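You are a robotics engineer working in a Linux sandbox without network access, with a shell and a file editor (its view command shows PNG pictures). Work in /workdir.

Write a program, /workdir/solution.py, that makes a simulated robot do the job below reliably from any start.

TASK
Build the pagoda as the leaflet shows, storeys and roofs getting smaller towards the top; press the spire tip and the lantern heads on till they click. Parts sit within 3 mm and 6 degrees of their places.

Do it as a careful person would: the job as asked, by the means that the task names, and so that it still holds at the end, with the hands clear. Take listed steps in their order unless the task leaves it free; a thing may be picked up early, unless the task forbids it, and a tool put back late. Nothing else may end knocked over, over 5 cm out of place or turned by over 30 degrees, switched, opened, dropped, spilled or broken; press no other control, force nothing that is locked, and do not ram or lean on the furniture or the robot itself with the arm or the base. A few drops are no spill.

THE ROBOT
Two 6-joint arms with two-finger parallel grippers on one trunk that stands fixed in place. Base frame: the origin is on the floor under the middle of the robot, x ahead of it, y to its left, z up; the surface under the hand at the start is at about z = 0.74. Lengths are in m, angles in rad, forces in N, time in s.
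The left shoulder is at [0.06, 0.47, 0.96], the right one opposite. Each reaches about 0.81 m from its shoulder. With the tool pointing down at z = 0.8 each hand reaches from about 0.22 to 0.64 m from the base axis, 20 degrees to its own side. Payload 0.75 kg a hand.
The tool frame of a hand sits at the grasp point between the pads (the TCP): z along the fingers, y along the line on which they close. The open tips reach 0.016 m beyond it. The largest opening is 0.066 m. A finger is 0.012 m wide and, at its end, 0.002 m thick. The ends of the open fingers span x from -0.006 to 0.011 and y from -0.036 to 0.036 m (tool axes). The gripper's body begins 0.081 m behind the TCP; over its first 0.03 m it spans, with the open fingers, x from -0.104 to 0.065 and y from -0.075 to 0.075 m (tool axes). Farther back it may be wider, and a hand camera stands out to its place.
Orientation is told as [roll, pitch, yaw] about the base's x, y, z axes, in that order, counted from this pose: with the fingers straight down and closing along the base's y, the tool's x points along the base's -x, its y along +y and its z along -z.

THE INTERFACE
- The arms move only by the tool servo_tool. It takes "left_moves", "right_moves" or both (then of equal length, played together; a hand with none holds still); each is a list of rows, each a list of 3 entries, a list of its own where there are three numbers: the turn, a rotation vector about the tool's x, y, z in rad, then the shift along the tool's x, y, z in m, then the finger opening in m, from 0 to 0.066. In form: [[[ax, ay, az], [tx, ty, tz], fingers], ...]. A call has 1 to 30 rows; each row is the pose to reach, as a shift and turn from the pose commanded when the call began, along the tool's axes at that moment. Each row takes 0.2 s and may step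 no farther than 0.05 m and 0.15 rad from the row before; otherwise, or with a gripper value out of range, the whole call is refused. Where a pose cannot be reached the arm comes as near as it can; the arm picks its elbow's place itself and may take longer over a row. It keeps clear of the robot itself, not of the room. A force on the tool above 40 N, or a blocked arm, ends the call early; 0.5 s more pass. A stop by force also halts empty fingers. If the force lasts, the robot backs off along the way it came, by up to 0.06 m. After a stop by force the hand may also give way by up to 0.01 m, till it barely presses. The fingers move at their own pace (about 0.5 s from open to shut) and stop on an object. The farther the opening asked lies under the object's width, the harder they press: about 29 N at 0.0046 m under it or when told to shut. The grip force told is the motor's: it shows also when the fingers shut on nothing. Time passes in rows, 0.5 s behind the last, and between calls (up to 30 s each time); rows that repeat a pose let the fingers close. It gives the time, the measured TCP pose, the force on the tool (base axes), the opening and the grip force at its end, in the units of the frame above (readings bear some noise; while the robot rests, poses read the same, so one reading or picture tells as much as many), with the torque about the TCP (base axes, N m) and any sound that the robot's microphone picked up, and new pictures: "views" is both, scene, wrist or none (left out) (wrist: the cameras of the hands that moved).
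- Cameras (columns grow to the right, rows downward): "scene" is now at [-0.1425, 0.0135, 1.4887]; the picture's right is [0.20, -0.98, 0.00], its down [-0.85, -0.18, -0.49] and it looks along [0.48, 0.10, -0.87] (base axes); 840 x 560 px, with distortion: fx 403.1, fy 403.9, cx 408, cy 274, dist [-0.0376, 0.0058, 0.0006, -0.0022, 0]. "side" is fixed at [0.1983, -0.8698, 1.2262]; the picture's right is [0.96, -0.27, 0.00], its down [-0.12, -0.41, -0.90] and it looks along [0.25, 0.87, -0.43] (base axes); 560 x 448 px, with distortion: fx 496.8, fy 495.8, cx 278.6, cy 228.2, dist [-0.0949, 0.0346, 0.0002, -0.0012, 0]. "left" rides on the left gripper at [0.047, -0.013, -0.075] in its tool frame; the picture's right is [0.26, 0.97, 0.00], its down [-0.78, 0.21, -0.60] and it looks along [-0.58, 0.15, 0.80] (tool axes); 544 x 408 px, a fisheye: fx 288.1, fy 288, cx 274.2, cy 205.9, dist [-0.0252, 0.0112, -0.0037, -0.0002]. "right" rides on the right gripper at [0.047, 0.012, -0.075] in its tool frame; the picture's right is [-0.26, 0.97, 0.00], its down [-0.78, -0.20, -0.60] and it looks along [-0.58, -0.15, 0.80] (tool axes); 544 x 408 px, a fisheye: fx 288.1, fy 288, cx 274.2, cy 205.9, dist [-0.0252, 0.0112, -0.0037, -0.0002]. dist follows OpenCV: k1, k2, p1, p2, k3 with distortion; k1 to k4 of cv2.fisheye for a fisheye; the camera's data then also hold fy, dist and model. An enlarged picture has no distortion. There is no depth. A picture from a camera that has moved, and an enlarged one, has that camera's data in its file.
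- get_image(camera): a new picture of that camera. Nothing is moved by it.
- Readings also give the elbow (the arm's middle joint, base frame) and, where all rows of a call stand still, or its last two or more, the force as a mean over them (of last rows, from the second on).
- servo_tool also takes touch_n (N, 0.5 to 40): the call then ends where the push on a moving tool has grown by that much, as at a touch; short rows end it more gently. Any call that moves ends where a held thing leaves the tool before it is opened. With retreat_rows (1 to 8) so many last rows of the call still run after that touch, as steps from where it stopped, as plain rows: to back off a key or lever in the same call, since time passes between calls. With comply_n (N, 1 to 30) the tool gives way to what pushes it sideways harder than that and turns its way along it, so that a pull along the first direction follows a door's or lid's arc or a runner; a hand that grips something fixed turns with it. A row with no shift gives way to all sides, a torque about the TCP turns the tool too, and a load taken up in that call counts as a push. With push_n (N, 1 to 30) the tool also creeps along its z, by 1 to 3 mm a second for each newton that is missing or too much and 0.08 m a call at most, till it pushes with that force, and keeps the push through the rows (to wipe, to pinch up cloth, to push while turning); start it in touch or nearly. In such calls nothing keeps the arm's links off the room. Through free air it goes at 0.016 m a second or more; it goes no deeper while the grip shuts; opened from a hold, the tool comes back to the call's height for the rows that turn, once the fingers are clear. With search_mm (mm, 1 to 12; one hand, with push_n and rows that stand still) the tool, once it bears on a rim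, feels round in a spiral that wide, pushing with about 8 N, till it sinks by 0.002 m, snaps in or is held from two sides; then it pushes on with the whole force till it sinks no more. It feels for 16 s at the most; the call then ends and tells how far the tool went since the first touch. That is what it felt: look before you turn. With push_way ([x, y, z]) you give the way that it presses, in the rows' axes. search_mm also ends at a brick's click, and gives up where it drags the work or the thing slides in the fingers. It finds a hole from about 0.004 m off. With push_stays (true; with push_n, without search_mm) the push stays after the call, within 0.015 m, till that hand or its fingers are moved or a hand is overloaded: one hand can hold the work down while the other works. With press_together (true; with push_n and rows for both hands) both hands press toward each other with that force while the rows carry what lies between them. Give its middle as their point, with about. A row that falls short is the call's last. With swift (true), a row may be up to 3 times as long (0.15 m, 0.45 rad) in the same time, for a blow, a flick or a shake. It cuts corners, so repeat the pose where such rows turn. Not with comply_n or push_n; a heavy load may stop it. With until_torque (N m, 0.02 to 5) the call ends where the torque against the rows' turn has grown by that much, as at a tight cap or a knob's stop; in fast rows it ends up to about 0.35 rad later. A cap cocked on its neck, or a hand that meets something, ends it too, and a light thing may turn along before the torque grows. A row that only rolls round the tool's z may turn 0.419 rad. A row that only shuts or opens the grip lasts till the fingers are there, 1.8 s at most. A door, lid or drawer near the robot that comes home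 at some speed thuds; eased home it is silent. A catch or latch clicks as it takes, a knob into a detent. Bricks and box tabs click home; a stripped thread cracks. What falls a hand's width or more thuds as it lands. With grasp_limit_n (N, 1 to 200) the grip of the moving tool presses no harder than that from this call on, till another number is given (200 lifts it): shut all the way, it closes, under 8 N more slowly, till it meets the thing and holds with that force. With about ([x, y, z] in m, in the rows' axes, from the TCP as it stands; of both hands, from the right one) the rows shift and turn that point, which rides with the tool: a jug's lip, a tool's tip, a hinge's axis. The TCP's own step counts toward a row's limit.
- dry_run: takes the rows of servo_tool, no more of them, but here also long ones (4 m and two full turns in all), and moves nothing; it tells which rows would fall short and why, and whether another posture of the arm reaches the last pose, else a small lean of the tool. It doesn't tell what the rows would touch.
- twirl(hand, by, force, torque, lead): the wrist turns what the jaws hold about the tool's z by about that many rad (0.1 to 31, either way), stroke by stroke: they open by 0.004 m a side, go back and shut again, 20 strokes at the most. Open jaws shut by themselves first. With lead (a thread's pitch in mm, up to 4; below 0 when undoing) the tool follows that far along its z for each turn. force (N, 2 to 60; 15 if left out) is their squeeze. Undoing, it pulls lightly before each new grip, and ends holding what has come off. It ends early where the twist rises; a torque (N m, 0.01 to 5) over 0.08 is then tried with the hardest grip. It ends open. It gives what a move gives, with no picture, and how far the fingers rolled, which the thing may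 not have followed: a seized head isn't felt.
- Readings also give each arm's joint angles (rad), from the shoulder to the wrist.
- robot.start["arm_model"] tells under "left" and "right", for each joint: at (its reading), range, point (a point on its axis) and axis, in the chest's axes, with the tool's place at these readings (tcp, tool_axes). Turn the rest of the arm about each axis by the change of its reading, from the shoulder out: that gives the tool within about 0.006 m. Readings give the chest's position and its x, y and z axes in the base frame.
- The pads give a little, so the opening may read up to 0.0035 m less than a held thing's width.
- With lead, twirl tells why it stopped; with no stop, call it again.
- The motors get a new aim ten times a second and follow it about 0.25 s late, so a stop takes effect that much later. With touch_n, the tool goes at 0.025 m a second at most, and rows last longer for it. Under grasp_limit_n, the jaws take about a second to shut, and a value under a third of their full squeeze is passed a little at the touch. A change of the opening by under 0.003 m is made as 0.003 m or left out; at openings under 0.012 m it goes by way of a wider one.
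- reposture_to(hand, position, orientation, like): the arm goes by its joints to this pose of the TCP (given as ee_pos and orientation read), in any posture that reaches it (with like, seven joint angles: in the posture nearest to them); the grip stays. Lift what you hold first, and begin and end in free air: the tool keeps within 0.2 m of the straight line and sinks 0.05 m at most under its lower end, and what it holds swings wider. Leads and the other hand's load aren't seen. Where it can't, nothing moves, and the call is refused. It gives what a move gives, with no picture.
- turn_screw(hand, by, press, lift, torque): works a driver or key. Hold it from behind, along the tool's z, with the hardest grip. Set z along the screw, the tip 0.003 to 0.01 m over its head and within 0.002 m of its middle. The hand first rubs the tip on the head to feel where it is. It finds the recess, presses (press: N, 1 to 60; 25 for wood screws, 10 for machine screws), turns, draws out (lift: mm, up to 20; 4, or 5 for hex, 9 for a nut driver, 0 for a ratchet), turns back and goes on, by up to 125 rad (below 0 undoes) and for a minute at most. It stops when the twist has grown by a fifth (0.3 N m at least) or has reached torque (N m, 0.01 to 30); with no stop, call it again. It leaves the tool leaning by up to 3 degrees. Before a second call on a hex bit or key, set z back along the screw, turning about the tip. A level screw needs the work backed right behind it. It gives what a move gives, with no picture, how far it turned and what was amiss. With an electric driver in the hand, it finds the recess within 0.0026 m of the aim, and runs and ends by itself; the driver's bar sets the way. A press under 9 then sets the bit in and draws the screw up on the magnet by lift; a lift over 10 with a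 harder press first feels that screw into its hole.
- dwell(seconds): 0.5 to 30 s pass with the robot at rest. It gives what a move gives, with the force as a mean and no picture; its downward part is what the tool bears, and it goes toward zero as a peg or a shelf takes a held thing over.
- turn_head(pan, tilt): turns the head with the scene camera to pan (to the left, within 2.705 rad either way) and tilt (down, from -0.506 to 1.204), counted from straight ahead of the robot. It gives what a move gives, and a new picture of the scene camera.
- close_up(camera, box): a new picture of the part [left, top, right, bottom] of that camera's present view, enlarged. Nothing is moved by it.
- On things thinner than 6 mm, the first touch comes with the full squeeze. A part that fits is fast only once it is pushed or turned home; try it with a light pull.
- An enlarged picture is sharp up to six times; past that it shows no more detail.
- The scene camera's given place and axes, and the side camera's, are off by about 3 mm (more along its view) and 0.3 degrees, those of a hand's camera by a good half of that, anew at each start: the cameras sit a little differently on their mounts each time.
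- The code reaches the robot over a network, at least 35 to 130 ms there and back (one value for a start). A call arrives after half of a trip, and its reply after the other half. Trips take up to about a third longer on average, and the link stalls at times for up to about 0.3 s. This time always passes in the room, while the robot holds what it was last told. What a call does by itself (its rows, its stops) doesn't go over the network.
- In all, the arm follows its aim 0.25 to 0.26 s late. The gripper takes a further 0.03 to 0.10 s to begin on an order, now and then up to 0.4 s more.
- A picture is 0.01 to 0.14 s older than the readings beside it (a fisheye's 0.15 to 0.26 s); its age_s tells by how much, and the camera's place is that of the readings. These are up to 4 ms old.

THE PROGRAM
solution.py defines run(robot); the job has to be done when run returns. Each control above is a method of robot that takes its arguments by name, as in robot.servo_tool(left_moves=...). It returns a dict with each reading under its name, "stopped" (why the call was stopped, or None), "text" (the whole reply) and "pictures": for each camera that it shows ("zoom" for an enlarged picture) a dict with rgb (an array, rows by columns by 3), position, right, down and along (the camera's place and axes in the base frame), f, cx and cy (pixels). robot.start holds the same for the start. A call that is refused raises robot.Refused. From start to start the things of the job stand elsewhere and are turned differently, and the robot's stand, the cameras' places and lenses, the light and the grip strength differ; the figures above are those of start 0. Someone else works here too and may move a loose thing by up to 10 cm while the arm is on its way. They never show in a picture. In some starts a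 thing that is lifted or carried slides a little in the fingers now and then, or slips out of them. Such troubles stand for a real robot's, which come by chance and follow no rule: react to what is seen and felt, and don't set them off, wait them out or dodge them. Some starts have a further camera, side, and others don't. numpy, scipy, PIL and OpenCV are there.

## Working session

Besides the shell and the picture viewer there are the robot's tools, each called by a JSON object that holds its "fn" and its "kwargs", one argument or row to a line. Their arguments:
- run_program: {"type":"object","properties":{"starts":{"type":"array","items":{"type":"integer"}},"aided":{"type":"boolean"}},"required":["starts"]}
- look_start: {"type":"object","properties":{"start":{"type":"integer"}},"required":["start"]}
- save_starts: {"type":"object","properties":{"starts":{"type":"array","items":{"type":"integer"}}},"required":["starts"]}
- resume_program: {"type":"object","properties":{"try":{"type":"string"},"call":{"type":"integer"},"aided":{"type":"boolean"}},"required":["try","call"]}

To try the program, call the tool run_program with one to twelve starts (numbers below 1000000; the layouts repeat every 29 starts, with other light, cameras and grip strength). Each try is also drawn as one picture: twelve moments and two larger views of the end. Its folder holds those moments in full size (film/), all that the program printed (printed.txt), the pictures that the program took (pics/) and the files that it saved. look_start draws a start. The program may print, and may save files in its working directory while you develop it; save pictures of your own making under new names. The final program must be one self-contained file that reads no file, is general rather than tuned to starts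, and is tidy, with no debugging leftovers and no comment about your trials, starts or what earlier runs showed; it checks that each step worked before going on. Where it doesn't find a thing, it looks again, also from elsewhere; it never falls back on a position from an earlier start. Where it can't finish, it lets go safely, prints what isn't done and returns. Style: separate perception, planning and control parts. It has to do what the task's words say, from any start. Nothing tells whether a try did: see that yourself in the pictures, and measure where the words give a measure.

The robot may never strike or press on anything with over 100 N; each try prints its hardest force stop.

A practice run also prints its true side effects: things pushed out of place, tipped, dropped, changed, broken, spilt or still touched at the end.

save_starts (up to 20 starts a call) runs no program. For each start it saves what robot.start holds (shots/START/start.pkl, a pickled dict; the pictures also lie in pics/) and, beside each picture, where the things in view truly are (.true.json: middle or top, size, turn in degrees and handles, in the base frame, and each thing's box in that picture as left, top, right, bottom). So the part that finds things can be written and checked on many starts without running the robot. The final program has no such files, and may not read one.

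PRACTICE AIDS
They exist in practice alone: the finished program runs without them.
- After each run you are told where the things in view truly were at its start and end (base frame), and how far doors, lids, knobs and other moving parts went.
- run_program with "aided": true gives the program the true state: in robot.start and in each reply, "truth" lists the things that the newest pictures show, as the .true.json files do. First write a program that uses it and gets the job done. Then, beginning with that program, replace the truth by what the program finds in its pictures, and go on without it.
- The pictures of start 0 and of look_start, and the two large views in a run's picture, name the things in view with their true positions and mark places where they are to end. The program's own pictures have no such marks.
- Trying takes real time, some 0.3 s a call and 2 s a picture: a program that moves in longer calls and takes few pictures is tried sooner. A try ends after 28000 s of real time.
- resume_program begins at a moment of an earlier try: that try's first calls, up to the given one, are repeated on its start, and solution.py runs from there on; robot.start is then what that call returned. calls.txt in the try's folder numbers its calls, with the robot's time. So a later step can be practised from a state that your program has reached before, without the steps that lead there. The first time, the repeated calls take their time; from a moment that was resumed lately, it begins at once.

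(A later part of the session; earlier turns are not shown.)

```bash
cd /workdir; cat src/s3_world.py
```

```text
FIXTURES = ("leaflet", "roof tray", "parts tray")
# Things are searched for in this order, each group among what the groups before it leave unexplained.
SEARCH_ORDER = (("base",), ("leaflet",), ("roof tray", "parts tray"), tuple(f"roof {n}" for n in range(1, 6)),
                tuple(f"storey {n}" for n in range(1, 6)), ("spire", "ring 1", "ring 2", "ring 3", "tip"),
                ("stairs", "head 1", "head 2", "post 1", "post 2"))
WORK_AREA = np.array([[0.15, -0.8], [1.0, 1.1]])
JOINT_ERROR = np.diag((np.array([0.7, 0.7, 0.9, 1.5, 2.0, 4.5]) * DEG) ** 2)
TOOL_ERROR = spread(1.2, 1.2, 1.2, 0.3, 0.3, 0.3)
PINCH = np.array([3.6, 0, 11]) * MM
FOREARM_SHAPE = Shape().solid(rectangle(90, 90, -30), rectangle(90, 90, 330))


def kind_of(name):
    return KINDS.get(name) or KINDS[name.rsplit(" ", 1)[0]]


class World:
    """What is known of the arms, the cameras and the things on the table, and how pictures change it."""

    def __init__(self, cameras):
        self.belief = Belief()
        self.things, self.table = set(), WORK_AREA
        self.opening, self.hands, self.last_seen_from = {}, {}, {}
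        self.belief.put("scene", None, np.eye(4), spread(3, 3, 4, 0.3, 0.3, 0.3))
        for side, (tool, camera) in cameras.items():
            self.belief.put(f"{side} arm", None, tool, JOINT_ERROR)
            self.belief.put(f"{side} hand", f"{side} arm", np.eye(4), TOOL_ERROR)
            self.belief.put(side, f"{side} hand", invert(tool) @ camera, spread(1.2, 1.2, 2, 0.15, 0.15, 0.15))
            self.last_seen_from[side] = tool
        self.pose = self.belief.pose

    def read_arm(self, side, q, opening):
        self.belief.read_joints(side, q)
        if abs(opening - self.opening.get(side, -1)) > 0.2 * MM:
            self.opening[side], self.hands[side] = opening, hand_shape(opening)

    def joints(self, side):
        return inverse(side, self.pose(f"{side} hand"))

    def age_arms(self):
        """What is known of a hand's error holds only near the posture it was learnt in."""
        for side in SIDES:
            tool = forward(side, self.belief.readings[side])
            way = untwist(invert(self.last_seen_from[side]) @ tool)
            distance = norm(way[:3]) + 0.1 * norm(way[3:])
            if distance > 0.3 * MM:
                self.belief.fade(f"{side} hand", np.exp(-(distance / 0.25) ** 2 / 2 - 0.003), TOOL_ERROR)
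                self.last_seen_from[side] = tool

    def held(self, side):
        return next((name for name in self.things if self.belief.parent[name] == f"{side} hand"), None)

    def mounted(self, name):
        return name in self.things and self.belief.parent[name] == "base"

    def grasp(self, side, name, grip):
        """The fingers have closed on a part: it is now between their middles and square to them."""
        hand = f"{side} hand"
        self.belief.attach(name, hand)
        off = untwist(invert(grip @ shift(*PINCH)) @ invert(self.belief.local[name]) @ shift(*PINCH))
        centred = invert(grip @ shift(*PINCH) @ twist(off * [1, 0, 1, 0, 1, 0]) @ shift(*-PINCH))
        self.belief.loosen(name, self.in_hand(name, 0.3, 3, 0.3, 3, 1, 3))
        self.belief.constrain(hand, name, centred, self.in_hand(name, 30, 0.25, 30, 0.7, 30, 0.5))

    def in_hand(self, name, *deviations):
        """Covariance of a held part from deviations in the tool's axes, about the fingertips."""
        carry = adjoint(invert(self.belief.local[name]) @ shift(*PINCH))
        return carry @ spread(*deviations) @ carry.T

    def on_floor(self, name, *deviations):
        """Covariance of a part from deviations in the base's axes."""
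        carry = adjoint(invert(self.pose(name)) @ shift(*self.pose(name)[:3, 3]))
        return carry @ spread(*deviations) @ carry.T

    def rest_on_floor(self, name):
        """A part that was let go has sunk into its nearest rest."""
        pose, kind = self.pose(name), kind_of(name)
        rest = max(kind.rests, key=lambda each: -abs(each[2, 2] - pose[2, 2]))
        if abs(rest[2, 2]) < 0.9:
            pose = pose @ spin(2, np.arctan2(-pose[2, 1], -pose[2, 0]))
        footing = pose @ invert(rest)
        height = self.floor(footing[None, :2, 3])[0]
        self.set_down(name, shift(*footing[:2, 3], height) @ spin(2, np.arctan2(footing[1, 0], footing[0, 0])), rest)

    def seat(self, name, support, seat):
        """A part that was let go has sunk into its seat."""
        self.belief.attach(name, "base")
        self.belief.local[name] = invert(self.pose("base")) @ self.pose(support) @ seat
        self.belief.loosen(name, spread(5, 5, 5, 5, 5, 5))
        self.belief.constrain(support, name, seat, spread(0.3, 0.3, 1.0, 0.4, 0.4, 1))
        self.belief.loosen("base", spread(0.3, 0.3, 0, 0, 0, 0.2))

    def floor(self, places):
        """Height of the table, a tray or the base at places (x, y)."""
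        points = np.c_[places, np.zeros(len(places))]
        height = np.full(len(places), TABLE)
        for name, half, y, z in (("roof tray", (170, 135), 0, 6), ("parts tray", (160, 130), 0, 6),
                                 ("base", (83, 88), 0, 14), ("base", (42, 42), 25, 30)):
            if name in self.things:
                local = apply(invert(self.pose(name)), points + TABLE * UP)[:, :2] / MM - [0, y]
                height[(abs(local) < half).all(1)] = TABLE + z * MM
        return height

    def screens(self, view, point, radius, skip=()):
        """The shapes that may hide a ball given in the camera's axes, with their poses and margins."""
        to_camera = invert(self.pose(view.camera))
        found = [(kind_of(name).shape, to_camera @ self.pose(name), -0.8 * MM)
                 for name in sorted(self.things) if name not in skip]
        for side in SIDES:
            own = side == view.camera
            found.append((self.hands[side], to_camera @ self.pose(f"{side} hand"), (0.5 if own else 2.5) * MM))
            found += [] if own else [(FOREARM_SHAPE, to_camera @ frame, 0.0)
                                     for frame in links(side, self.joints(side))[1:3]]
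        near = []
        for shape, pose, grow in found:
            centre = spot(pose, shape.centre)
            along = np.clip(centre @ point / (point @ point), 0, 1)
            if norm(centre - along * point) < shape.radius + radius:
                near.append((shape, pose, grow))
        return near

    @contextlib.contextmanager
    def imagining(self, side, tool):
        """For a moment, believes the hand to be elsewhere."""
        real = self.belief.local[f"{side} arm"]
        self.belief.local[f"{side} arm"] = tool @ invert(self.belief.local[f"{side} hand"])
        yield
        self.belief.local[f"{side} arm"] = real

    def outline(self, view, name):
        shape, pose = kind_of(name).shape, invert(self.pose(view.camera)) @ self.pose(name)
        return Outline(view, shape, pose, self.screens(view, spot(pose, shape.centre), shape.radius, [name]))

    def calibrate(self, view):
        """Finds where a hand's camera sits, from the open fingers in its picture."""
        side = view.camera
        pose, jacobian = self.belief.relative(side, f"{side} hand")
        cov = jacobian @ self.belief.cov @ jacobian.T + spread(0.15, 0.15, 0.15, 0.03, 0.03, 0.03)
        match = best_match(view, self.hands[side], pose, cov, [])
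        if match and match.support > 0.25:
            self.belief.absorb(jacobian, cov, untwist(invert(pose) @ match.pose), match.information)

    def match(self, view, name, doubt=0.0):
        """Looks for a thing near where it is believed to be; doubt widens the search."""
        shape = kind_of(name).shape
        pose, jacobian = self.belief.relative(view.camera, name)
        cov = jacobian @ self.belief.cov @ jacobian.T + spread(0.12, 0.12, 0.12, 0.1, 0.1, 0.1) + doubt
        screens = self.screens(view, spot(pose, shape.centre), shape.radius, [name])
        return best_match(view, shape, pose, cov, screens), pose, jacobian, cov

    def observe(self, view, name, least=0.4, doubtful=False):
        """Updates the belief from one thing in a picture. Returns the match, or None if it isn't convincing.

        A doubtful thing may have been nudged or have slid in the fingers, so it is also looked for farther off.
        """
        self.age_arms()
        match, pose, jacobian, cov = self.match(view, name)
        if doubtful:
            held = (self.belief.parent[name] or "").endswith("hand")
            doubt = self.in_hand(name, 3, 0.5, 3, 2, 8, 1) if held else self.on_floor(name, 4, 4, 0.3, 0.5, 0.5, 5)
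            wider = self.match(view, name, doubt)
            if wider[0] and wider[0].support > max(least, match.support + 0.08 if match else 0):
                self.belief.loosen(name, doubt)
                match, pose, jacobian, cov = wider
        if match is None or match.support < least or match.surprise > 60:
            return None
        self.belief.absorb(jacobian, cov, untwist(invert(pose) @ match.pose), match.information)
        return match

    def update(self, view, doubtful=()):
        """Observes the things that a picture should show. Returns those it shows, and those plainly missing."""
        outlines = {name: self.outline(view, name) for name in sorted(self.things)}
        seen, missing = set(), set()
        for name, outline in sorted(outlines.items(), key=lambda entry: -len(entry[1])):
            if len(outline) >= 12 and self.observe(view, name, doubtful=name in doubtful):
                seen.add(name)
            elif len(outline) >= 25 and len(outline) > 0.6 * outline.total:
                missing.add(name)
        return seen, missing

    def set_down(self, name, footing, rest):
        """Enters a thing that rests on the floor at footing, known only roughly along the floor."""
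        self.belief.put(name, None, footing @ rest, kind_of(name).looseness(rest, 8))
        self.things.add(name)

    def floor_grid(self, view, step, height=0.0):
        """A grid of places over the table, where the picture shows them, and whether it does."""
        places = np.stack(np.meshgrid(*[np.arange(a, b, step) for a, b in self.table.T]), -1)
        points = np.c_[places.reshape(-1, 2), self.floor(places.reshape(-1, 2)) + height]
        seen = apply(invert(self.pose(view.camera)), points).reshape(*places.shape[:2], 3)
        return places, view.pixels(seen), view.shows(seen)

    def find_table(self, view):
        """The table is the largest patch of the colour that prevails in front of the robot."""
        places, pixels, shown = self.floor_grid(view, 0.005)
        hues, light = lookup(view.hues(), pixels), lookup(view.rgb, pixels).mean(-1)
        near = shown & (abs(places - [0.5, 0.15]) < [0.18, 0.55]).all(-1) & (light > 40)
        samples = hues[near][::20]
        wood = samples[(norm(samples[:, None] - samples, axis=-1) < 0.09).sum(1).argmax()]
        alike = shown & (norm(hues - wood, axis=-1) < 0.16)
        alike &= light > 0.55 * np.median(light[alike])
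        labels = cv2.connectedComponents(cv2.morphologyEx(alike.astype(np.uint8), cv2.MORPH_OPEN, np.ones((3, 3))))[1]
        top = labels == np.bincount(labels[labels > 0]).argmax()
        xs, ys = places[0, top.sum(0) > 0.1 * top.sum(0).max(), 0], places[top.sum(1) > 0.1 * top.sum(1).max(), 0, 1]
        self.table = np.array([[xs.min(), ys.min()], [xs.max(), ys.max()]])

    def colour_cast(self, view, hues, free):
        """How the hues of this picture differ from the nominal ones, judged by the bare table and trays."""
        places, pixels, shown = self.floor_grid(view, 0.01)
        shown &= lookup(free, pixels) > 0
        raised = self.floor(places[shown]) > TABLE
        casts = lookup(hues, pixels)[shown] - np.where(raised[:, None], HUES["tray"][:2], HUES["wood"][:2])
        casts = casts[::1 + len(casts) // 600]
        agreeing = norm(casts[:, None] - casts, axis=-1) < 0.07
        return casts[agreeing[agreeing.sum(1).argmax()]].mean(0) if len(casts) else np.zeros(2)

    def seeds(self, view, kind, like, free, count):
        """Places on the floor where the picture has a patch of the kind's colour that nothing known explains."""
        radius = kind.shape.radius
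        height = spot(kind.rests[0], kind.shape.centre)[2]
        places, pixels, shown = self.floor_grid(view, np.clip(radius / 5, 0.003, 0.02), height)
        if not shown.any():
            return []
        distance = np.median(norm(np.c_[places[shown], np.full(shown.sum(), TABLE)] - self.pose(view.camera)[:3, 3],
                                  axis=1))
        width = 0.4 * radius * view.focal[0] / distance
        shrink = max(1.0, width / 4)
        small = cv2.resize(np.dstack([like, free]), None, fx=1 / shrink, fy=1 / shrink, interpolation=cv2.INTER_AREA)
        near, around = (lookup(cv2.GaussianBlur(small, (0, 0), k * width / shrink), pixels / shrink) for k in (1, 3))
        score = shown * (near[..., 0] - (radius < 0.04) * near[..., 1] * around[..., 0] / (around[..., 1] + 0.01))
        places, score, found = places[score > 0.03], score[score > 0.03], []
        while len(score) and len(found) < count:
            found.append(places[score.argmax()])
            apart = norm(places - found[-1], axis=1) > 0.75 * radius
            places, score = places[apart], score[apart]
        return found

    def candidates(self, view, kind, like, seeds, rests, draws):
        """Fits of a kind at its seeds, as (score, footing, rest)."""
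        shape, to_camera, found = kind.shape, invert(self.pose(view.camera)), []
        core = shape.centre + 0.7 * (shape.outline(np.array([1.0, 0, 0]))[0] - shape.centre)
        for place in seeds:
            footing = shift(*place, self.floor(place[None])[0] if shape.radius < 0.1 else TABLE)
            screens = self.screens(view, spot(to_camera @ footing, shape.centre), 1.5 * shape.radius)
            tries = []
            for rest in rests:
                folds = kind.folds if abs(rest[2, 2]) > 0.99 else 1
                headings = 1 if kind is KINDS["leaflet"] else ROUND // folds
                cov = kind.looseness(rest, 0.24 * shape.radius / MM)
                for yaw in spin(2, np.arange(headings) * 2 * np.pi / ROUND):
                    tries += [(score, pose, blur, rest, cov) for score, pose, blur in
                              guesses(view, shape, to_camera @ footing @ yaw @ rest, cov, screens, 2, draws)]
            for _, pose, blur, rest, cov in sorted(tries, key=lambda entry: -entry[0])[:5]:
                match = refine(view, shape, pose, pose, cov, screens, blur)
                if match and match.visible > 0.4:
                    colour = lookup(like, view.pixels(apply(match.pose, core))[None]).mean()
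                    score = match.support * min(1.0, 0.3 + 2 * colour) * min(1.0, 0.4 + match.visible)
                    found.append((score, invert(to_camera) @ match.pose @ invert(rest), rest))
        return found

    def unexplained(self, view, names):
        """The pixels over the table that neither these things nor the hands fill."""
        mask = np.zeros(view.size[::-1], np.float32)

        def fill(points, value):
            points = points[view.shows(points, -view.size.max())]
            if len(points) > 2:
                cv2.fillConvexPoly(mask, cv2.convexHull(view.pixels(points).astype(np.int32)), value)

        places = self.floor_grid(view, 0.01)[0].reshape(-1, 2)
        fill(apply(invert(self.pose(view.camera)), np.c_[places, np.full(len(places), TABLE)]), 1)
        shapes = [(kind_of(name).shape, name) for name in names] + [(self.hands[s], f"{s} hand") for s in SIDES]
        for shape, node in shapes:
            for corners in shape.pieces:
                fill(apply(self.belief.relative(view.camera, node)[0], corners), 0)
        return mask

    def overlaps(self, kind, pose):
        """Whether a thing at this pose would stand inside another."""
        core = apply(pose, kind.shape.centre + 0.7 * (kind.shape.corners - kind.shape.centre))
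        core = np.vstack([core, core.mean(0)])
        for name in self.things:
            other = kind_of(name)
            if name.endswith("tray"):
                if "tray" in kind.colours and norm((self.pose(name) - pose)[:2, 3]) < 0.2:
                    return True
            elif other.shape.distance(apply(invert(self.pose(name)), core)).min() < -1.5 * MM:
                return True
        return False

    def detect_group(self, view, hues, missing, effort):
        """Enters the best fits for the missing things of one group; tells whether there was any."""
        free = self.unexplained(view, [name for name in self.things if not name.endswith("tray")
                                       and (name != "base" or effort < 2)])
        balanced, found, before = hues - self.colour_cast(view, hues, free).astype(np.float32), [], len(self.things)
        for kind in dict.fromkeys(map(kind_of, missing)):
            like = likeness(balanced, kind.colours, 1.5 if effort else 1.0).astype(np.float32) * free
            rests = kind.rests if effort == 2 else kind.rests[:kind.usual]
            count = (3 if kind.shape.radius > 0.1 else 8 + len(missing)) * (2 if effort else 1)
            seeds = self.seeds(view, kind, like, free, count)
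            found += [(*entry, kind) for entry in self.candidates(view, kind, like, seeds, rests,
                                                                  3000 if effort == 1 else 1000)]
        found.sort(key=lambda entry: -entry[0])
        least = 0.45 if effort else 0.6
        for score, footing, rest, kind in found:
            name = next((name for name in missing if kind_of(name) is kind and name not in self.things), None)
            if name and score > least and not self.overlaps(kind, footing @ rest):
                height = self.floor(footing[None, :2, 3])[0] if kind.shape.radius < 0.1 else TABLE
                yaw = np.arctan2(footing[1, 0], footing[0, 0])
                self.set_down(name, shift(*footing[:2, 3], height) @ spin(2, yaw), rest)
                self.observe(view, name, 0.2)
                least = max(least, 0.7 * score)
        return len(self.things) > before

    def detect(self, view, wanted, efforts=(0, 1)):
        """Searches a picture for things. Effort 1 takes colours less strictly; effort 2 also tries all rests."""
        hues = view.hues()
        for effort, group in itertools.product(efforts, SEARCH_ORDER):
            while missing := [name for name in group if name in wanted and name not in self.things]:
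                if not self.detect_group(view, hues, missing, effort):
                    break
```

```bash
cd /workdir; cat src/s4_planning.py
```

```text
# ======================================================================================================
# Planning
# ======================================================================================================

HOVER = 0.035
FAR = 0.03
HOP_COST = 3.0
PARKED = {side: inverse(side, shift(0.1, 0.78 * sign, 1.1) @ spin(2, 1.45 * sign) @ TOOL_DOWN)
          for side, sign in zip(SIDES, (1, -1))}
FOREARM_BALLS = np.array([[0, 0, z, 0.045] for z in np.linspace(0, FOREARM, 6)])
ROBOT_BODY = Shape().solid(*[rectangle(500, 1300, z, x=-75) for z in (0, 835)])
for shoulder in SHOULDER.values():
    ROBOT_BODY.solid(*[rectangle(190, 190, z, y=shoulder[1] / MM, x=shoulder[0] / MM) for z in (835, 1000)])


@dataclass
class Step:
    """A step of the leaflet. The part engages `depth` above its seat on the support; it is let go `fall` above it."""
    part: str
    support: str
    seat: np.ndarray
    depth: float
    fit: str
    fall: float


def leaflet_steps():
    def step(part, support, x, y, z, depth, fit="rest"):
        return Step(part, support, shift(x * MM, y * MM, z * MM), depth * MM, fit,
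                    (depth - 10) * MM if fit == "thread" else 0.0)

    steps = [step("stairs", "base", 0, -30.5, 4, 10)]
    steps += [step(f"post {n}", "base", x, -68, 4, 10) for n, x in ((1, -62), (2, 62))]
    steps += [step(f"head {n}", f"post {n}", 0, 0, 30, 9, "click") for n in (1, 2)]
    for n in range(1, 6):
        steps.append(step(f"storey {n}", f"roof {n - 1}", 0, 0, 22, 10) if n > 1 else
                     step("storey 1", "base", 0, 25, 30, 10))
        steps.append(step(f"roof {n}", f"storey {n}", 0, 0, 14, 10))
    steps.append(step("spire", "roof 5", 0, 0, 24, 14))
    steps += [step(f"ring {n}", "spire", 0, 0, 2 + 12 * n, 60 - 12 * n, "thread") for n in (1, 2, 3)]
    return steps + [step("tip", "spire", 0, 0, 52, 10, "click")]


def raised(pose, height):
    return shift(z=height) @ pose


def standoff(kind, grips):
    """How far the tool has to draw back from a grip to be clear of the part."""
    return np.maximum(HOVER, 0.03 - apply(invert(grips), kind.shape.corners)[..., 2].min(-1))


def levelled(kind, pose):
    """A round part that lies, turned about its own axis so that its y axis is level."""
    if kind.folds < ROUND or abs(pose[2, 2]) > 0.9:
        return pose
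    return pose @ spin(2, np.arctan2(pose[2, 1], pose[2, 0]))


def seat_pose(world, step):
    """Where a part is to end: on its support, and as near to its place on the base as the play allows."""
    seat, base = world.pose(step.support) @ step.seat, world.pose("base")
    yaw = np.arctan2(*(base[:3, :2].T @ seat[:3, 0])[::-1])
    if kind_of(step.part).folds == 4:
        seat = seat @ spin(2, -np.clip((yaw + np.pi / 4) % (np.pi / 2) - np.pi / 4, -0.6 * DEG, 0.6 * DEG))
    return seat


def posture_cost(side, tools):
    """How awkward tool poses are for an arm; infinite where it can't take them."""
    q = inverse(side, tools)
    bend, lean = q[..., 2] - CRANK, np.arccos(np.clip(-tools[..., 2, 2], -1, 1))
    sight = np.arccos(np.clip(0.47 * tools[..., 2, 0] - 0.88 * tools[..., 2, 2], -1, 1))
    cost = ((lean / 0.7) ** 2 + (tools[..., 2, 1] / 0.15) ** 2 + (sight / 1.2) ** 4 + (0.5 / (bend + 1e-6)) ** 3
            + (q[..., 3] / 1.5) ** 2 + (0.35 / (q[..., 4] + 1e-6)) ** 2 + (q[..., 5] / 2.7) ** 10)
    possible = (bend > 0.33) & (q[..., 4] > 0.3) & ((q > JOINT_LOW + 0.2) & (q < JOINT_HIGH - 0.2)).all(-1)
    return np.where(possible, cost, np.inf)


def gaps(world, side, q, probes, skip=(), extra=()):
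    """For each posture, how far the arm keeps from the table and from each thing, the latter counted up to FAR."""
    frames = links(side, q)
    centres = np.concatenate([apply(frames[-1], probes[:, :3]), apply(frames[2], FOREARM_BALLS[:, :3])], 1)
    radii = np.broadcast_to(np.r_[probes[:, 3], FOREARM_BALLS[:, 3]], centres.shape[:2])
    found = [(centres[..., 2] - TABLE - radii).min(1)]
    things = [(kind_of(name).shape, world.pose(name)) for name in world.things if name not in skip]
    low, high = (centres - radii[..., None]).min(0), (centres + radii[..., None]).max(0)
    for shape, pose in [*things, *extra, (ROBOT_BODY, np.eye(4))]:
        corners = apply(pose, shape.corners)
        close = np.maximum(corners.min(0) - high, low - corners.max(0)).max(-1) < FAR
        points, radius = centres[:, close], radii[:, close]
        gap = np.maximum(corners.min(0) - points, points - corners.max(0)).max(-1) - radius
        near = gap < FAR
        gap[near] = np.maximum(gap[near], shape.distance(apply(invert(pose), points[near])) - radius[near])
        found.append(gap.min(1, initial=FAR))
    return np.array(found).T


def carried_probes(world, side, opening):
    """Balls in the tool's axes that cover the hand and what it holds."""
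    probes, name = hand_probes(opening), world.held(side)
    if name is None:
        return probes
    shape = kind_of(name).shape
    points = apply(world.belief.local[name], shape.points[::1 + len(shape.points) // 50])
    return np.vstack([probes, np.c_[points, np.full(len(points), MM)]])


def densify(side, postures, stride, turn):
    """Adds postures in between, so that the tool's steps stay under a stride and a turn."""
    dense = [postures[0]]
    for a, b in zip(postures, postures[1:]):
        tools = forward(side, np.linspace(a, b, 9))
        steps = invert(tools[:-1]) @ tools[1:]
        angle = np.arccos(np.clip((np.trace(steps, axis1=1, axis2=2) - 2) / 2, -1, 1))
        count = np.ceil(8 * max(norm(steps[:, :3, 3], axis=1).max() / stride, angle.max() / turn, 1e-3))
        dense += list(np.linspace(a, b, int(count) + 1)[1:])
    return np.array(dense)


def transit(world, side, goal, opening):
    """Joint angles along a short way to the goal that keeps clear of everything."""
    start, chance = world.joints(side), np.random.default_rng(0)
    probes, skip = carried_probes(world, side, max(opening, world.opening[side])), [world.held(side)]

    def lifted(q, height):
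        tool, via = forward(side, q), q.copy()
        via[:3] = inverse(side, raised(tool, max(0.0, height - tool[2, 3])))[:3]
        via[2] = max(via[2], CRANK + 0.3)
        via[4] = np.clip(q[4] + q[1] + q[2] - via[1] - via[2], 0.3, 2.0)
        return via

    options = [[start, goal]]
    for height in np.arange(0.82, 1.2, 0.04):
        first, last = lifted(start, height), lifted(goal, height)
        options += [[start, first, goal], [start, last, goal], [start, first, last, goal]]
        for _ in range(12):
            middle = (first + last) / 2 + chance.normal(size=6) * [0.25, 0.3, 0.35, 0, 0.3, 0]
            options.append([start, first, np.clip(middle, [-2, -1.2, 0.5, -3, 0.3, -3], JOINT_HIGH - 0.2), last, goal])
    lengths = [norm(np.diff(option, axis=0) * [5, 5, 3, 1, 1, 0.3], axis=1).sum() + 0.1 * len(option)
               for option in options]
    best = -np.inf, None
    for index in np.argsort(lengths):
        path = densify(side, options[index], 0.012, 0.1)
        gap = gaps(world, side, path, probes, skip)
        gone = np.r_[0, np.cumsum(norm(np.diff(forward(side, path)[:, :3, 3], axis=0), axis=1))][:, None]
        wanted = np.minimum(gap[0] + 0.25 * gone, gap[-1] + 0.25 * (gone[-1] - gone)) - 2 * MM
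        spare = (gap - np.minimum(wanted, np.r_[0.07, np.full(gap.shape[1] - 1, 0.025)])).min()
        best = max(best, (spare, index))
        if spare >= 0:
            break
    return np.array(options[best[1]])


def free_places(world, name):
    """Footings on the table and the trays with room for the part, where both arms come nearest."""
    cell, origin = 0.002, world.table[0]
    free = np.zeros(((world.table[1] - origin) / cell).astype(int)[::-1], np.uint8)
    free[8:-8, 8:-8] = 1
    for other in world.things - {name} - {world.held(side) for side in SIDES}:
        for piece in kind_of(other).shape.pieces[other.endswith("tray"):]:
            cells = (apply(world.pose(other), piece)[:, :2] - origin) / cell
            cv2.fillConvexPoly(free, cv2.convexHull(cells.round().astype(np.int32)), 0)
    room = cv2.distanceTransform(free, cv2.DIST_L2, 5) * cell - 0.9 * kind_of(name).shape.radius
    rows, columns = np.nonzero(room > 0.008)
    places = origin + cell * np.c_[columns, rows]
    merit = 2 * np.minimum(room[rows, columns], 0.03) - np.max([norm(places - at[:2], axis=1)
                                                                for at in SHOULDER.values()], 0)
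    found = []
    while len(places) and len(found) < 40:
        found.append(places[merit.argmax()])
        apart = norm(places - found[-1], axis=1) > 0.035
        places, merit = places[apart], merit[apart]
    return np.array([shift(*place, z) for place, z in zip(found, world.floor(np.array(found)))])


@dataclass
class Hold:
    """A hand at a part: the part's pose, the tool's pose in the part's axes, and the opening to come and go with."""
    side: str
    pose: np.ndarray
    grip: np.ndarray
    opening: float


class Route:
    """The easiest way to bring a part to its seat: in one go, or putting it down on the way to change the grip.

    The states are the seat, the part's present pose and poses on the floor. Their costs for each hand and grip
    are first judged by the arm's posture alone; those on the best way are then checked for room, until all are.
    """

    def __init__(self, world, name, seat, lift):
        self.world, self.name, self.kind = world, name, kind_of(name)
        holder = next((side for side in SIDES if world.held(side) == name), None)
        self.grips = self.kind.grips
        if holder:
            self.grips = np.vstack([self.grips, [invert(world.belief.local[name])]])
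        self.local = self.kind.turns @ self.grips[:, None]
        self.poses = np.array([seat, levelled(self.kind, world.pose(name))])
        self.lifts = {0: lift}
        self.costs = np.vstack([self.posture_costs(pose[None], self.lifts.get(k, HOVER)).min(-1)
                                for k, pose in enumerate(self.poses)])
        self.holds = {}
        if holder:
            self.costs[1] = np.inf
            self.costs[1, SIDES.index(holder), -1], self.holds[1] = 0, None
        self.cost, self.legs = self.solve()
        if self.cost > 2 * HOP_COST:
            self.add_stations()
            self.cost, self.legs = self.solve()

    def posture_costs(self, poses, lift):
        """Costs by pose, hand, grip and turn, for poses that differ only along the floor."""
        attitude = poses[0] @ self.local
        usable = (attitude[..., 2, 2] < 0.1) & (abs(attitude[..., 2, 1]) < 0.45)
        tools = poses[:, None] @ self.local[usable]
        backed = tools.copy()
        backed[..., 3] -= tools[..., 2] * standoff(self.kind, self.local[usable])[:, None]
        costs = np.full((len(poses), 2) + usable.shape, np.inf, np.float32)
        for hand, side in enumerate(SIDES):
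            costs[:, hand, usable] = np.max([posture_cost(side, each) for each in (tools, backed, raised(tools, lift))], 0)
        return costs

    def add_stations(self):
        footings = free_places(self.world, self.name)
        for rest in self.kind.rests[:2] if len(footings) else ():
            upright = rest[2, 2] > 0.99
            if upright and self.name == "spire":
                continue
            yaws = spin(2, np.arange(ROUND // self.kind.folds if upright else ROUND) * 2 * np.pi / ROUND)
            poses = (footings[:, None] @ yaws @ rest).reshape(-1, 4, 4)
            self.poses = np.vstack([self.poses, poses])
            self.costs = np.vstack([self.costs, self.posture_costs(poses, HOVER).min(-1) + 1.5 * (not upright)])

    def check(self, state):
        """Adds the cost of cramped room to a state, and keeps the best turn and opening for each grip."""
        pose, lift = self.poses[state], self.lifts.get(state, HOVER)
        postures = self.posture_costs(pose[None], lift)[0]
        openings = [min(self.kind.width + extra * MM, 0.066) for extra in (11, 6)]
        costs = np.stack([postures] * len(openings), -1)
        for (hand, side), (k, opening) in itertools.product(enumerate(SIDES), enumerate(openings)):
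            usable = postures[hand] < 12
            costs[hand, ~usable, k] = np.inf
            if usable.any():
                gap = np.min([gaps(self.world, side, inverse(side, raised(pose @ self.local[usable], height)),
                                   hand_probes(opening), [self.name], [(self.kind.shape, pose)])
                              for height in (0, lift / 2)], 0)
                costs[hand, usable, k] += np.where(gap > 0.6 * MM, (2 * MM / gap) ** 2, np.inf).sum(1)
        costs = costs.reshape(2, len(self.grips), -1)
        self.costs[state] = costs.min(-1) + np.nan_to_num(self.costs[state] - postures.min(-1), posinf=0)
        self.holds[state] = [[Hold(side, pose, self.local[grip, best // len(openings)], openings[best % len(openings)])
                              for grip, best in enumerate(costs[hand].argmin(-1))] for hand, side in enumerate(SIDES)]

    def solve(self):
        """The total cost, and the legs as (state from, state to, hand, grip)."""
        while True:
            costs = self.costs.reshape(len(self.costs), -1)
            ahead = [np.r_[0, np.full(len(costs) - 1, np.inf)]]
            for _ in range(3):
                ahead.append((costs + (costs + ahead[-1][:, None]).min(0)).min(1) + HOP_COST)
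                ahead[-1][0] = 0
                total, ahead[-1][1] = ahead[-1][1], np.inf
            if np.isinf(total):
                return total, []
            legs, state = [], 1
            for rest in ahead[-2::-1]:
                if state:
                    target, grip = np.unravel_index((costs[state] + costs + rest[:, None]).argmin(), costs.shape)
                    legs.append((state, target, *divmod(grip, len(self.grips))))
                    state = target
            unchecked = {state for leg in legs for state in leg[:2]} - set(self.holds)
            if not unchecked:
                return total, legs
            for state in unchecked:
                self.check(state)

    def first_leg(self):
        """How to take the part (None if it is held), how to put it down, and whether that is on its seat."""
        source, target, hand, grip = self.legs[0]
        return self.holds[source] and self.holds[source][hand][grip], self.holds[target][hand][grip], target == 0


def viewpoint(world, view, tool, name):
    """A tool pose near this one from which the hand's camera sees as much of a thing as the load lets it."""
    side = view.camera
    tools = np.array([tool] + [shift(far * np.cos(angle), far * np.sin(angle), rise) @ tool
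                               for far in (0.025, 0.05, 0.08, 0.11) for rise in (0, 0.03)
                               for angle in np.arange(8) * np.pi / 4])
    gap = gaps(world, side, inverse(side, tools), carried_probes(world, side, world.opening[side]),
               [world.held(side)]).min(1)
    tools = tools[(np.isfinite(posture_cost(side, tools)) & (gap > 0.012)) | (np.arange(len(tools)) == 0)]
    merits = []
    for candidate in tools:
        with world.imagining(side, candidate):
            outline = world.outline(view, name)
        merits.append(min(len(outline) / outline.total, 0.7) - 3 * norm((candidate - tool)[:3, 3]))
    return tools[np.argmax(merits)]
```

```bash
cd /workdir; cat src/s5_control.py src/s6_job.py dev/debug.py
```

```text
# ======================================================================================================
# Control
# ======================================================================================================

# How far each joint stays behind its aim after turning forwards, and backwards; refined while the arm works.
USUAL_LAG = np.array([[-0.006, 0.009, -0.006, -0.004, -0.003, -0.004], [0.006, 0.038, 0.006, 0.004, 0.003, 0.004]])
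LAG_LEARNING = np.array([1.0, 1.0, 1.0, 0.7, 0.3, 0.7])
JOINT_SCATTER = np.array([0.001, 0.002, 0.001, 0.001, 0.0003, 0.001])
JOINT_STIFFNESS = np.array([43.0, 265.0, 227.0, 10.4, 37.0, 10.4])
JOINT_SETS = np.array(list(itertools.product((False, True), repeat=6)))[1:]


class Trouble(Exception):
    """Something isn't as believed. The cure is to back off and look again."""


def read_pose(reply, side):
    pose = shift(*reply[f"{side}_ee_pos"])
    pose[:3, :3] = Rotation.from_euler("xyz", reply[f"{side}_orientation"]).as_matrix()
    return pose @ TOOL_DOWN


class Arm:
    """Moves one arm. Its joints stick, so each is aimed beyond its goal by the lag it has in that direction."""

    def __init__(self, rig, side):
        self.rig, self.side, self.world = rig, side, rig.world
        self.aim, self.grip = self.reading, 0.066
        self.lags, self.backwards = USUAL_LAG.copy(), np.zeros(6, int)

    @property
    def reading(self):
        return self.world.belief.readings[self.side]

    @property
    def tool(self):
        return self.world.pose(f"{self.side} hand")

    @property
    def lag(self):
        return self.lags[self.backwards, range(6)]

    def reading_for(self, tool):
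        belief = self.world.belief
        return inverse(self.side, tool @ invert(belief.local[f"{self.side} hand"])) - belief.offsets[self.side]

    def jacobian(self, point):
        return arm_jacobian(self.side, self.reading + self.world.belief.offsets[self.side], spot(self.tool, point))

    def send(self, aims, grips=(), rests=2):
        """Plays joint aims, then finger openings, then rows at rest."""
        aims = list(densify(self.side, [self.aim, *aims], 0.035, 0.12)[1:])
        rows = [(aim, self.grip) for aim in aims] + [((aims or [self.aim])[-1], grip) for grip in grips]
        rows += rows[-1:] * rests
        for first in range(0, len(rows), 24):
            chunk, origin = rows[first:first + 24], invert(forward(self.side, self.aim))
            steps = [untwist(origin @ forward(self.side, aim)).tolist() for aim, _ in chunk]
            moves = [[step[3:], step[:3], float(grip)] for step, (_, grip) in zip(steps, chunk)]
            reply = self.rig.call("servo_tool", views="none", **{f"{self.side}_moves": moves})
            self.aim, self.grip = chunk[-1]
            if reply["stopped"] or "out of reach" in reply["text"]:
                self.aim = self.reading
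                raise Trouble(f"the {self.side} arm was stopped: {reply['stopped'] or 'out of reach'}")

    def follow(self, path, rests=2, grips=()):
        """Moves through joint readings; a joint that turns back first takes up its slack."""
        aims, before, moved = [], self.reading, np.zeros(6, bool)
        for goal in path:
            moving = abs(goal - before) > 2e-4
            self.backwards = np.where(moving, goal < before, self.backwards)
            if not aims and len(path) > 1:
                aims.append(self.aim + 0.8 * moving * (before - self.lag - self.aim))
            before, moved = np.where(moving, goal, before), moved | moving
            aims.append(np.where(moved, before - self.lag, self.aim))
        self.send(aims, grips, rests)
        learnt = self.lag + moved * LAG_LEARNING * (self.reading - self.aim - self.lag)
        usual = USUAL_LAG[self.backwards, range(6)]
        self.lags[self.backwards, range(6)] = np.clip(learnt, usual - 0.04, usual + 0.04)

    def travel(self, goal):
        """Goes to joint angles by a way that is clear."""
        postures = densify(self.side, transit(self.world, self.side, goal, self.grip), 0.03, 0.1)
        self.follow(self.reading_for(forward(self.side, postures[1:])))

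    def line(self, *goals, stride=0.008):
        """Goes in straight lines."""
        poses = [self.tool]
        for goal in goals:
            start = poses[-1]
            way = untwist(invert(start) @ goal)
            count = int(max(norm(way[:3]) / stride, norm(way[3:]) / 0.05)) + 1
            poses += [start @ twist(way * (k + 1) / count) for k in range(count)]
        self.follow(self.reading_for(np.array(poses[1:])))

    def fingers(self, *openings):
        self.send([], openings, rests=1)

    def error(self, goal, point):
        """The way from the tool to a goal, for a point on the tool, in the base's axes."""
        return np.r_[spot(goal, point) - spot(self.tool, point), untwist(goal @ invert(self.tool))[3:]]

    def steer(self, error, point, leeway):
        """A small move that takes out an error, by the joints that are likely to leave the least of it."""
        effect, wanted, best = self.jacobian(point) / leeway[:, None], error / leeway, (np.inf, None)
        for used in JOINT_SETS:
            turns = np.zeros(6)
            turns[used] = np.linalg.solve(effect[:, used].T @ effect[:, used] + np.eye(used.sum()) / 0.05 ** 2,
                                          effect[:, used].T @ wanted)
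            scatter = JOINT_SCATTER * used * (1 + ((turns < 0) != self.backwards))
            left = ((wanted - effect @ turns) ** 2).sum() + ((effect * scatter) ** 2).sum()
            best = min(best, (left, turns), key=lambda entry: entry[0])
        self.follow([self.reading + best[1]], rests=1)

    def settle(self, goal, point, leeway):
        """Brings a point on the tool to its goal, within the leeway along and about the base's axes."""
        for _ in range(14):
            error = self.error(goal, point)
            if (abs(error) < leeway).all():
                break
            self.steer(error, point, leeway)

    def lower(self, goal, point, leeway, stride=0.0035):
        """Goes down to the goal in small steps, or until it meets something. Tells how far above it ends."""
        lags, stuck = self.lags.copy(), 0
        height = -self.error(goal, point)[2]
        while height > 0.7 * MM and stuck < 2:
            self.steer(self.error(raised(goal, max(height - stride, 0)), point), point, leeway)
            before, height = height, -self.error(goal, point)[2]
            stuck = stuck + 1 if before - height < 0.7 * MM else 0
        if stuck:
            self.lags = lags
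        return height

    def press(self, point):
        """Pushes straight down, harder and harder, until a click is heard."""
        origin = spot(self.tool, point)
        for _ in range(12):
            reach = self.jacobian(point)[:3]
            give = reach / JOINT_STIFFNESS @ reach.T
            sideways = np.linalg.solve(give[:2, :2], 0.6 * (origin - spot(self.tool, point))[:2])
            self.send([self.aim + reach.T @ np.r_[sideways, -3.0] / JOINT_STIFFNESS], rests=1)
            if self.rig.clicked:
                return True
        return False

    def relax(self):
        """Takes the load off the joints without moving."""
        self.send([self.reading - self.lags.mean(0)], rests=1)


class Rig:
    """The robot, with the world as its readings and pictures tell it."""

    def __init__(self, robot):
        self.robot, start, self.clicked = robot, robot.start, False
        self.world = World({side: (read_pose(start, side), given_pose(start["pictures"][side])) for side in SIDES})
        self.take(start)
        self.arms = {side: Arm(self, side) for side in SIDES}
        self.views = {side: View(side, start["pictures"][side]) for side in SIDES}

    def take(self, reply):
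        for side in SIDES:
            if f"{side}_ee_pos" in reply:
                self.world.read_arm(side, inverse(side, read_pose(reply, side)), reply[f"{side}_grip_width"])
        self.clicked |= "click" in reply["text"]
        return reply

    def call(self, control, **arguments):
        return self.take(getattr(self.robot, control)(**arguments))

    def picture(self, camera):
        self.views[camera] = View(camera, self.call("get_image", camera=camera)["pictures"][camera])
        return self.views[camera]

    def close_up(self, camera, points, columns=1, rows=1):
        """An enlarged picture, in so many tiles, of the part of a camera's view that holds these points."""
        wide = self.views[camera]
        pixels = np.clip(wide.pixels(apply(invert(self.world.pose(camera)), points)), 0, wide.size)
        low, high, count = pixels.min(0), pixels.max(0), np.array([columns, rows])
        aspect = np.array([1.0, 2 / 3 if camera == "scene" else 1.0])
        size = np.minimum(aspect * max(100, (((high - low) / count + 12) / aspect).max()), wide.size)
        tiles = []
        for index in itertools.product(range(columns), range(rows)):
            corner = np.clip(low + (high - low) * (np.array(index) + 0.5) / count - size / 2, 0, wide.size - size)
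            box = [int(value) for value in np.r_[corner, corner + size]]
            tiles.append(self.call("close_up", camera=camera, box=box)["pictures"]["zoom"])
        return View(camera, mosaic(tiles))


# ======================================================================================================
# The job
# ======================================================================================================

EVERYTHING = sum(SEARCH_ORDER, ())


def leeway(kind, across, upright):
    """How exactly a part is to be placed, along and about the base's axes."""
    return np.array([across * MM, across * MM, upright * MM, DEG, DEG, (4 if kind.folds == ROUND else 0.5) * DEG])


class Builder:
    """Works through the leaflet: finds each part, brings it to its seat, and checks that it sits."""

    def __init__(self, robot):
        self.rig = Rig(robot)
        self.world, self.arms, self.steps = self.rig.world, self.rig.arms, leaflet_steps()

    def build(self):
        self.begin()
        for _ in range(120):
            todo = self.todo()
            if not todo:
                break
            try:
                self.advance(todo[0])
            except Trouble as trouble:
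                print(f"{todo[0].part}: {trouble}")
                self.recover()
        for side in SIDES:
            self.park(side)

    def todo(self):
        return [step for step in self.steps if not self.world.mounted(step.part)]

    def begin(self):
        for side in SIDES:
            self.world.calibrate(self.rig.views[side])
            self.park(side)
        picture = self.rig.call("turn_head", pan=0.15, tilt=0.9)["pictures"]["scene"]
        self.world.belief.local["scene"] = given_pose(picture)
        self.rig.views["scene"] = View("scene", picture)
        self.world.find_table(self.rig.views["scene"])
        self.world.detect(self.rig.views["scene"], ["base", "leaflet"])
        self.survey()

    def park(self, side):
        if abs(self.world.joints(side) - PARKED[side]).max() > 0.3:
            self.arms[side].travel(PARKED[side])

    def survey(self):
        world = self.world
        (near, right), (far, left) = world.table
        corners = np.array([[x, y, TABLE] for x in (near, min(far, near + 0.65)) for y in (right, left)])
        view = self.rig.close_up("scene", corners, 3, 2)
        seen, missing = world.update(view)
        world.things -= missing
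        world.detect(view, EVERYTHING)
        world.detect(view, EVERYTHING, (2,))

    def recover(self):
        for side in SIDES:
            self.park(side)
        self.survey()

    def look(self, side, *needed):
        seen, missing = self.world.update(self.rig.picture(side), doubtful=needed)
        for name in set(needed) - seen:
            raise Trouble(f"the {name} isn't where it was")
        return seen

    def look_closely(self, side, name, height):
        """An enlarged look at a small part in the hand and at what lies under it."""
        shape, pose = kind_of(name).shape, self.world.pose(name)
        if shape.radius < 0.035:
            points = np.vstack([apply(raised(pose, -drop), shape.corners) for drop in (0, height)])
            self.world.update(self.rig.close_up(side, points))

    def advance(self, step):
        """Does the next thing that brings a part nearer to its seat."""
        world, name = self.world, step.part
        if name not in world.things:
            raise Trouble("it can't be found")
        route = Route(world, name, raised(seat_pose(world, step), step.fall), step.depth - step.fall + 0.02)
        if not route.legs:
            raise Trouble("no grip leads to its seat")
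        take, put, last = route.first_leg()
        self.park(SIDES[put.side == "left"])
        if take:
            self.pick(name, take)
        elif last:
            self.mount(step, put)
        else:
            self.put_down(name, put)

    def pick(self, name, hold):
        world, arm, kind = self.world, self.arms[hold.side], kind_of(name)
        grip = invert(world.pose(name)) @ hold.pose @ hold.grip

        def tool(back):
            return world.pose(name) @ grip @ shift(z=-back)

        back = standoff(kind, grip)
        arm.grip = hold.opening
        arm.travel(inverse(arm.side, tool(back)))
        for _ in range(3):
            self.look(arm.side, name)
            if norm(arm.error(tool(back), PINCH)[:3]) < 0.008:
                break
            arm.line(tool(back))
        arm.line(tool(back - 0.008), tool(back - 0.015))
        arm.settle(tool(back - 0.015), PINCH, 2 * leeway(kind, 0.6, 1.2))
        arm.line(tool(0.003), stride=0.005)
        self.look(arm.side, name)
        arm.settle(tool(0), PINCH, leeway(kind, 0.6, 0.8))
        arm.fingers(*np.arange(hold.opening - 0.004, kind.width - 0.005, -0.004), 0, 0)
        if not -0.005 < world.opening[arm.side] - kind.width < 0.002:
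            arm.fingers(hold.opening)
            arm.line(tool(back))
            raise Trouble("the fingers didn't close on it")
        world.grasp(arm.side, name, grip)
        arm.line(raised(arm.tool, HOVER))

    def release(self, arm, name, opening):
        grip = invert(self.world.belief.local[name])
        arm.relax()
        self.world.belief.attach(name, None)
        arm.fingers(*np.arange(kind_of(name).width, opening, 0.004), opening)
        arm.line(arm.tool @ shift(z=-standoff(kind_of(name), grip)), stride=0.006)

    def put_down(self, name, hold):
        world, arm, kind = self.world, self.arms[hold.side], kind_of(name)
        pose = hold.pose @ hold.grip @ world.belief.local[name]

        def tool(height):
            return raised(pose, height) @ invert(world.belief.local[name])

        arm.travel(inverse(arm.side, tool(HOVER)))
        self.look(arm.side, name)
        arm.line(tool(0.006))
        arm.settle(tool(0.004), PINCH, leeway(kind, 2, 2))
        arm.lower(tool(-0.008), PINCH, leeway(kind, 1, 0.5))
        self.release(arm, name, hold.opening)
        world.rest_on_floor(name)
        self.look(arm.side, name)

    def mount(self, step, hold):
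        world, arm, name, kind = self.world, self.arms[hold.side], step.part, kind_of(step.part)
        turn = hold.grip @ world.belief.local[name]

        def tool(height):
            return raised(seat_pose(world, step) @ turn, height) @ invert(world.belief.local[name])

        hover = step.depth + 0.02
        arm.travel(inverse(arm.side, viewpoint(world, self.rig.views[arm.side], tool(hover), step.support)))
        self.look(arm.side, name, step.support)
        arm.line(tool(hover), tool(step.depth + 0.007))
        self.look(arm.side)
        self.look_closely(arm.side, name, 0.02)
        for attempt in range(10):
            foot = world.belief.local[name][:3, 3]
            offset = shift(*(0.45 * MM * np.sqrt(attempt) * np.array([np.cos(2.4 * attempt), np.sin(2.4 * attempt)])))
            arm.settle(offset @ tool(step.depth + 0.002), foot, leeway(kind, 0.3, 1))
            end = step.fall or -0.005
            height = arm.lower(offset @ tool(end), foot, leeway(kind, 0.3, 0.5)) + end
            if height < step.depth - 0.003:
                break
            arm.line(tool(step.depth + 0.005))
        else:
            raise Trouble("it doesn't go in")
        if step.fit == "click":
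            self.rig.clicked = False
            arm.press(foot)
        self.release(arm, name, hold.opening)
        world.seat(name, step.support, step.seat @ turn)
        self.look(arm.side)


def run(robot):
    Builder(robot).build()


# ---------------- dev hooks ----------------
import pickle, time, os, traceback, copy
np.seterr(all='ignore'); np.set_printoptions(precision=2,suppress=True,linewidth=200)
LOG=open('log.txt','w'); T0=time.time(); N=[0]; LOOK=[0]; TRUTH=[None]; CALLS=[]; MATCH={}
def log(*a):
    LOG.write(f'[{N[0]:4d} {time.time()-T0:5.0f}] '+' '.join(str(x) for x in a)+'\n'); LOG.flush()
_print=print
def print(*a): log('PRINT',*a); _print(*a)
def wrap(cls,name):
    def deco(f):
        old=getattr(cls,name); setattr(cls,name,lambda self,*a,**k:f(old,self,*a,**k))
    return deco
TN={'pagoda base':'base','stone stairs':'stairs','spire':'spire','spire ring':'ring'}
for i,o in enumerate('first second third fourth fifth'.split()): TN[o+' storey']=f'storey {i+1}'; TN[o+' roof']=f'roof {i+1}'
@wrap(Rig,'call')
def _(old,s,control,**k):
    N[0]+=1; t=time.time(); r=old(s,control,**k)
    if r.get('truth'): TRUTH[0]=r['truth']
    if control=='servo_tool':
        side='left' if 'left_moves' in k else 'right'
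        CALLS.append(dict(n=N[0],side=side,rows=len(k[side+'_moves']),q=s.world.belief.readings[side].copy(),F=r[side+'_ft_force'],Fm=r.get(side+'_mean force'),w=r[side+'_grip_width'],t=r['time'],dt=time.time()-t))
        s.reply=r
    extra=[l for l in r['text'].split('\n') if not l.startswith(('time','left_','right_','chest','head pan','left joints','right joints','truth')) and len(l)<400 and control=='servo_tool' and l.strip()]
    if r['stopped'] or extra: log('REPLY',r['stopped'],extra)
    return r
@wrap(Arm,'send')
def _(old,s,*a,**k):
    try: old(s,*a,**k)
    finally: CALLS[-1].update(aim=s.aim.copy(),back=s.backwards.copy())
def overlay(w,view,scale):
    im=cv2.resize(view.rgb.clip(0,255).astype(np.uint8),None,fx=scale,fy=scale,interpolation=cv2.INTER_CUBIC)
    for n in sorted(w.things):
        for p in (w.outline(view,n).pixels+.5)*scale-.5: cv2.circle(im,tuple(int(x*16) for x in p),14,(0,255,255) if MATCH.get(n) else (255,0,255),-1,cv2.LINE_AA,4)
    return im
@wrap(World,'observe')
def _(old,s,view,name,*a,**k):
    before=s.belief.relative(view.camera,name)[0]; m=old(s,view,name,*a,**k); MATCH[name]=m
    if m: m.moved=norm(spot(m.pose,kind_of(name).shape.centre)-spot(before,kind_of(name).shape.centre))*1e3
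    return m
def snapshot(w): return copy.deepcopy((w.belief.__dict__,w.things,w.table,w.opening,w.last_seen_from))
@wrap(World,'update')
def _(old,s,view,*a,**k):
    MATCH.clear(); LOOK[0]+=1; pre=snapshot(s); t=time.process_time(); r=old(s,view,*a,**k)
    log(f'  look{LOOK[0]} {view.camera} f{view.focal[0]:.0f} {time.process_time()-t:.1f}s:',', '.join(f'{n} {m.support:.2f}/{m.count}/{m.moved:.1f}/s{m.surprise:.0f}' if m else n+' NO' for n,m in MATCH.items()),'MISSING' if r[1] else '',r[1] or '')
    v=copy.copy(view); v._grain={}; v.image=None; v.rgb=cv2.imencode('.png',view.rgb.clip(0,255).round().astype(np.uint8))[1]
    pickle.dump(dict(view=v.__dict__,pre=pre,post=snapshot(s),truth=TRUTH[0],n=N[0],args=(a,k)),open(f'look{LOOK[0]}.pkl','wb'))
    return r
def truth_error(w,name):
    c=spot(w.pose(name),kind_of(name).shape.centre); ts=[t for t in TRUTH[0] or () if TN.get(t['name'])==(name if not name.startswith('ring') else 'ring')]
    if not ts: return None
    t=min(ts,key=lambda t:norm(c-t['centre'])); M=w.pose(name); f=kind_of(name).folds
    return np.r_[(c-t['centre'])*1e3,0 if f==ROUND else (np.degrees(np.arctan2(M[1,0],M[0,0]))-t['yaw']+180/f)%(360/f)-180/f].round(1),t['tilt']
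def desc(h):
    T=h.pose@h.grip; return f'{h.side} {(T[:3,3]*1e3).round()} lean{np.degrees(np.arccos(np.clip(-T[2,2],-1,1))):.0f} o{h.opening*1e3:.0f} q{inverse(h.side,T)}'
for nm in ('pick','put_down','mount'):
    def f(old,s,x,hold,nm=nm):
        name=getattr(x,'part',x); log(nm.upper(),name,desc(hold))
        if not os.environ.get('NOSTATE'): pickle.dump((snapshot(s.world),{h:(a.aim,a.grip,a.lags,a.backwards) for h,a in s.arms.items()},{c:dict(v.__dict__,rgb=None,image=None,_grain={}) for c,v in s.rig.views.items()}),open(f'state{N[0]}.pkl','wb'))
        old(s,x,hold)
        log('  end',nm,'w',s.world.opening[hold.side],'truth err',truth_error(s.world,name),'base',truth_error(s.world,'base'))
    wrap(Builder,nm)(f)
U=np.array([1e3]*3+[1/DEG]*3)
@wrap(Arm,'settle')
def _(old,s,goal,point,lee):
    n=N[0]; e=s.error(goal,point)*U; old(s,goal,point,lee); log('  settle',e,'->',s.error(goal,point)*U,N[0]-n,'calls')
@wrap(Arm,'lower')
def _(old,s,goal,point,*a,**k):
    tr=[]; st=s.steer
    def steer(*a): st(*a); tr.append((s.error(goal,point)[:3]*1e3).round(1).tolist()+[round(s.rig.reply[s.side+'_ft_force'][2])])
    s.steer=steer
    try: h=old(s,goal,point,*a,**k)
    finally: del s.steer; log('  lower',str(tr).replace(', ',' '),'tilt',(s.error(goal,point)*U)[3:])
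    return h
@wrap(Arm,'press')
def _(old,s,point,*a,**k):
    tr=[]; st=s.send; o=spot(s.tool,point)
    def send(*a,**k): st(*a,**k); tr.append(((spot(s.tool,point)-o)*1e3).round(1).tolist()+[round(x) for x in s.rig.reply[s.side+'_ft_force']])
    s.send=send
    try: h=old(s,point,*a,**k)
    finally: del s.send; log('  press',str(tr).replace(', ',' '))
    return h
@wrap(Builder,'survey')
def _(old,s,*a,**k):
    t=time.process_time(); old(s,*a,**k); log('SURVEY missing',[n for n in EVERYTHING if n not in s.world.things],f'{time.process_time()-t:.0f}s')
RECOVERS=[0]
@wrap(Builder,'recover')
def _(old,s,*a,**k):
    RECOVERS[0]+=1
    if RECOVERS[0]>MAX_RECOVER: raise SystemError('too many recoveries')
    old(s,*a,**k)
def restore(b,path):
    snap,arms,views=pickle.load(open(path,'rb')); w=b.world
    w.belief.__dict__,w.things,w.table,op,w.last_seen_from=snap
    b.rig.take(b.rig.robot.start)
    for h,a in b.arms.items(): a.aim,a.grip,a.lags,a.backwards=arms[h]
    for c,d in views.items(): v=View.__new__(View); v.__dict__=d; b.rig.views[c]=v
def run(robot):
    try:
        if RESUME: robot.start['pictures']=pickle.load(open('/workdir/shots/0/start.pkl','rb'))['pictures']
        b=Builder(robot)
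        if RESUME: restore(b,RESUME); b.begin=lambda:None; N[0]=int(RESUME.split('state')[-1][:-4])
        if STOP_AT: b.steps=b.steps[:[s.part for s in b.steps].index(STOP_AT)+1]
        b.build()
    except BaseException: print(traceback.format_exc()[-900:])
    pickle.dump(CALLS,open('calls.pkl','wb')); print(f'calls {N[0]} looks {LOOK[0]} real {time.time()-T0:.0f}s cpu {time.process_time():.0f}s')
```

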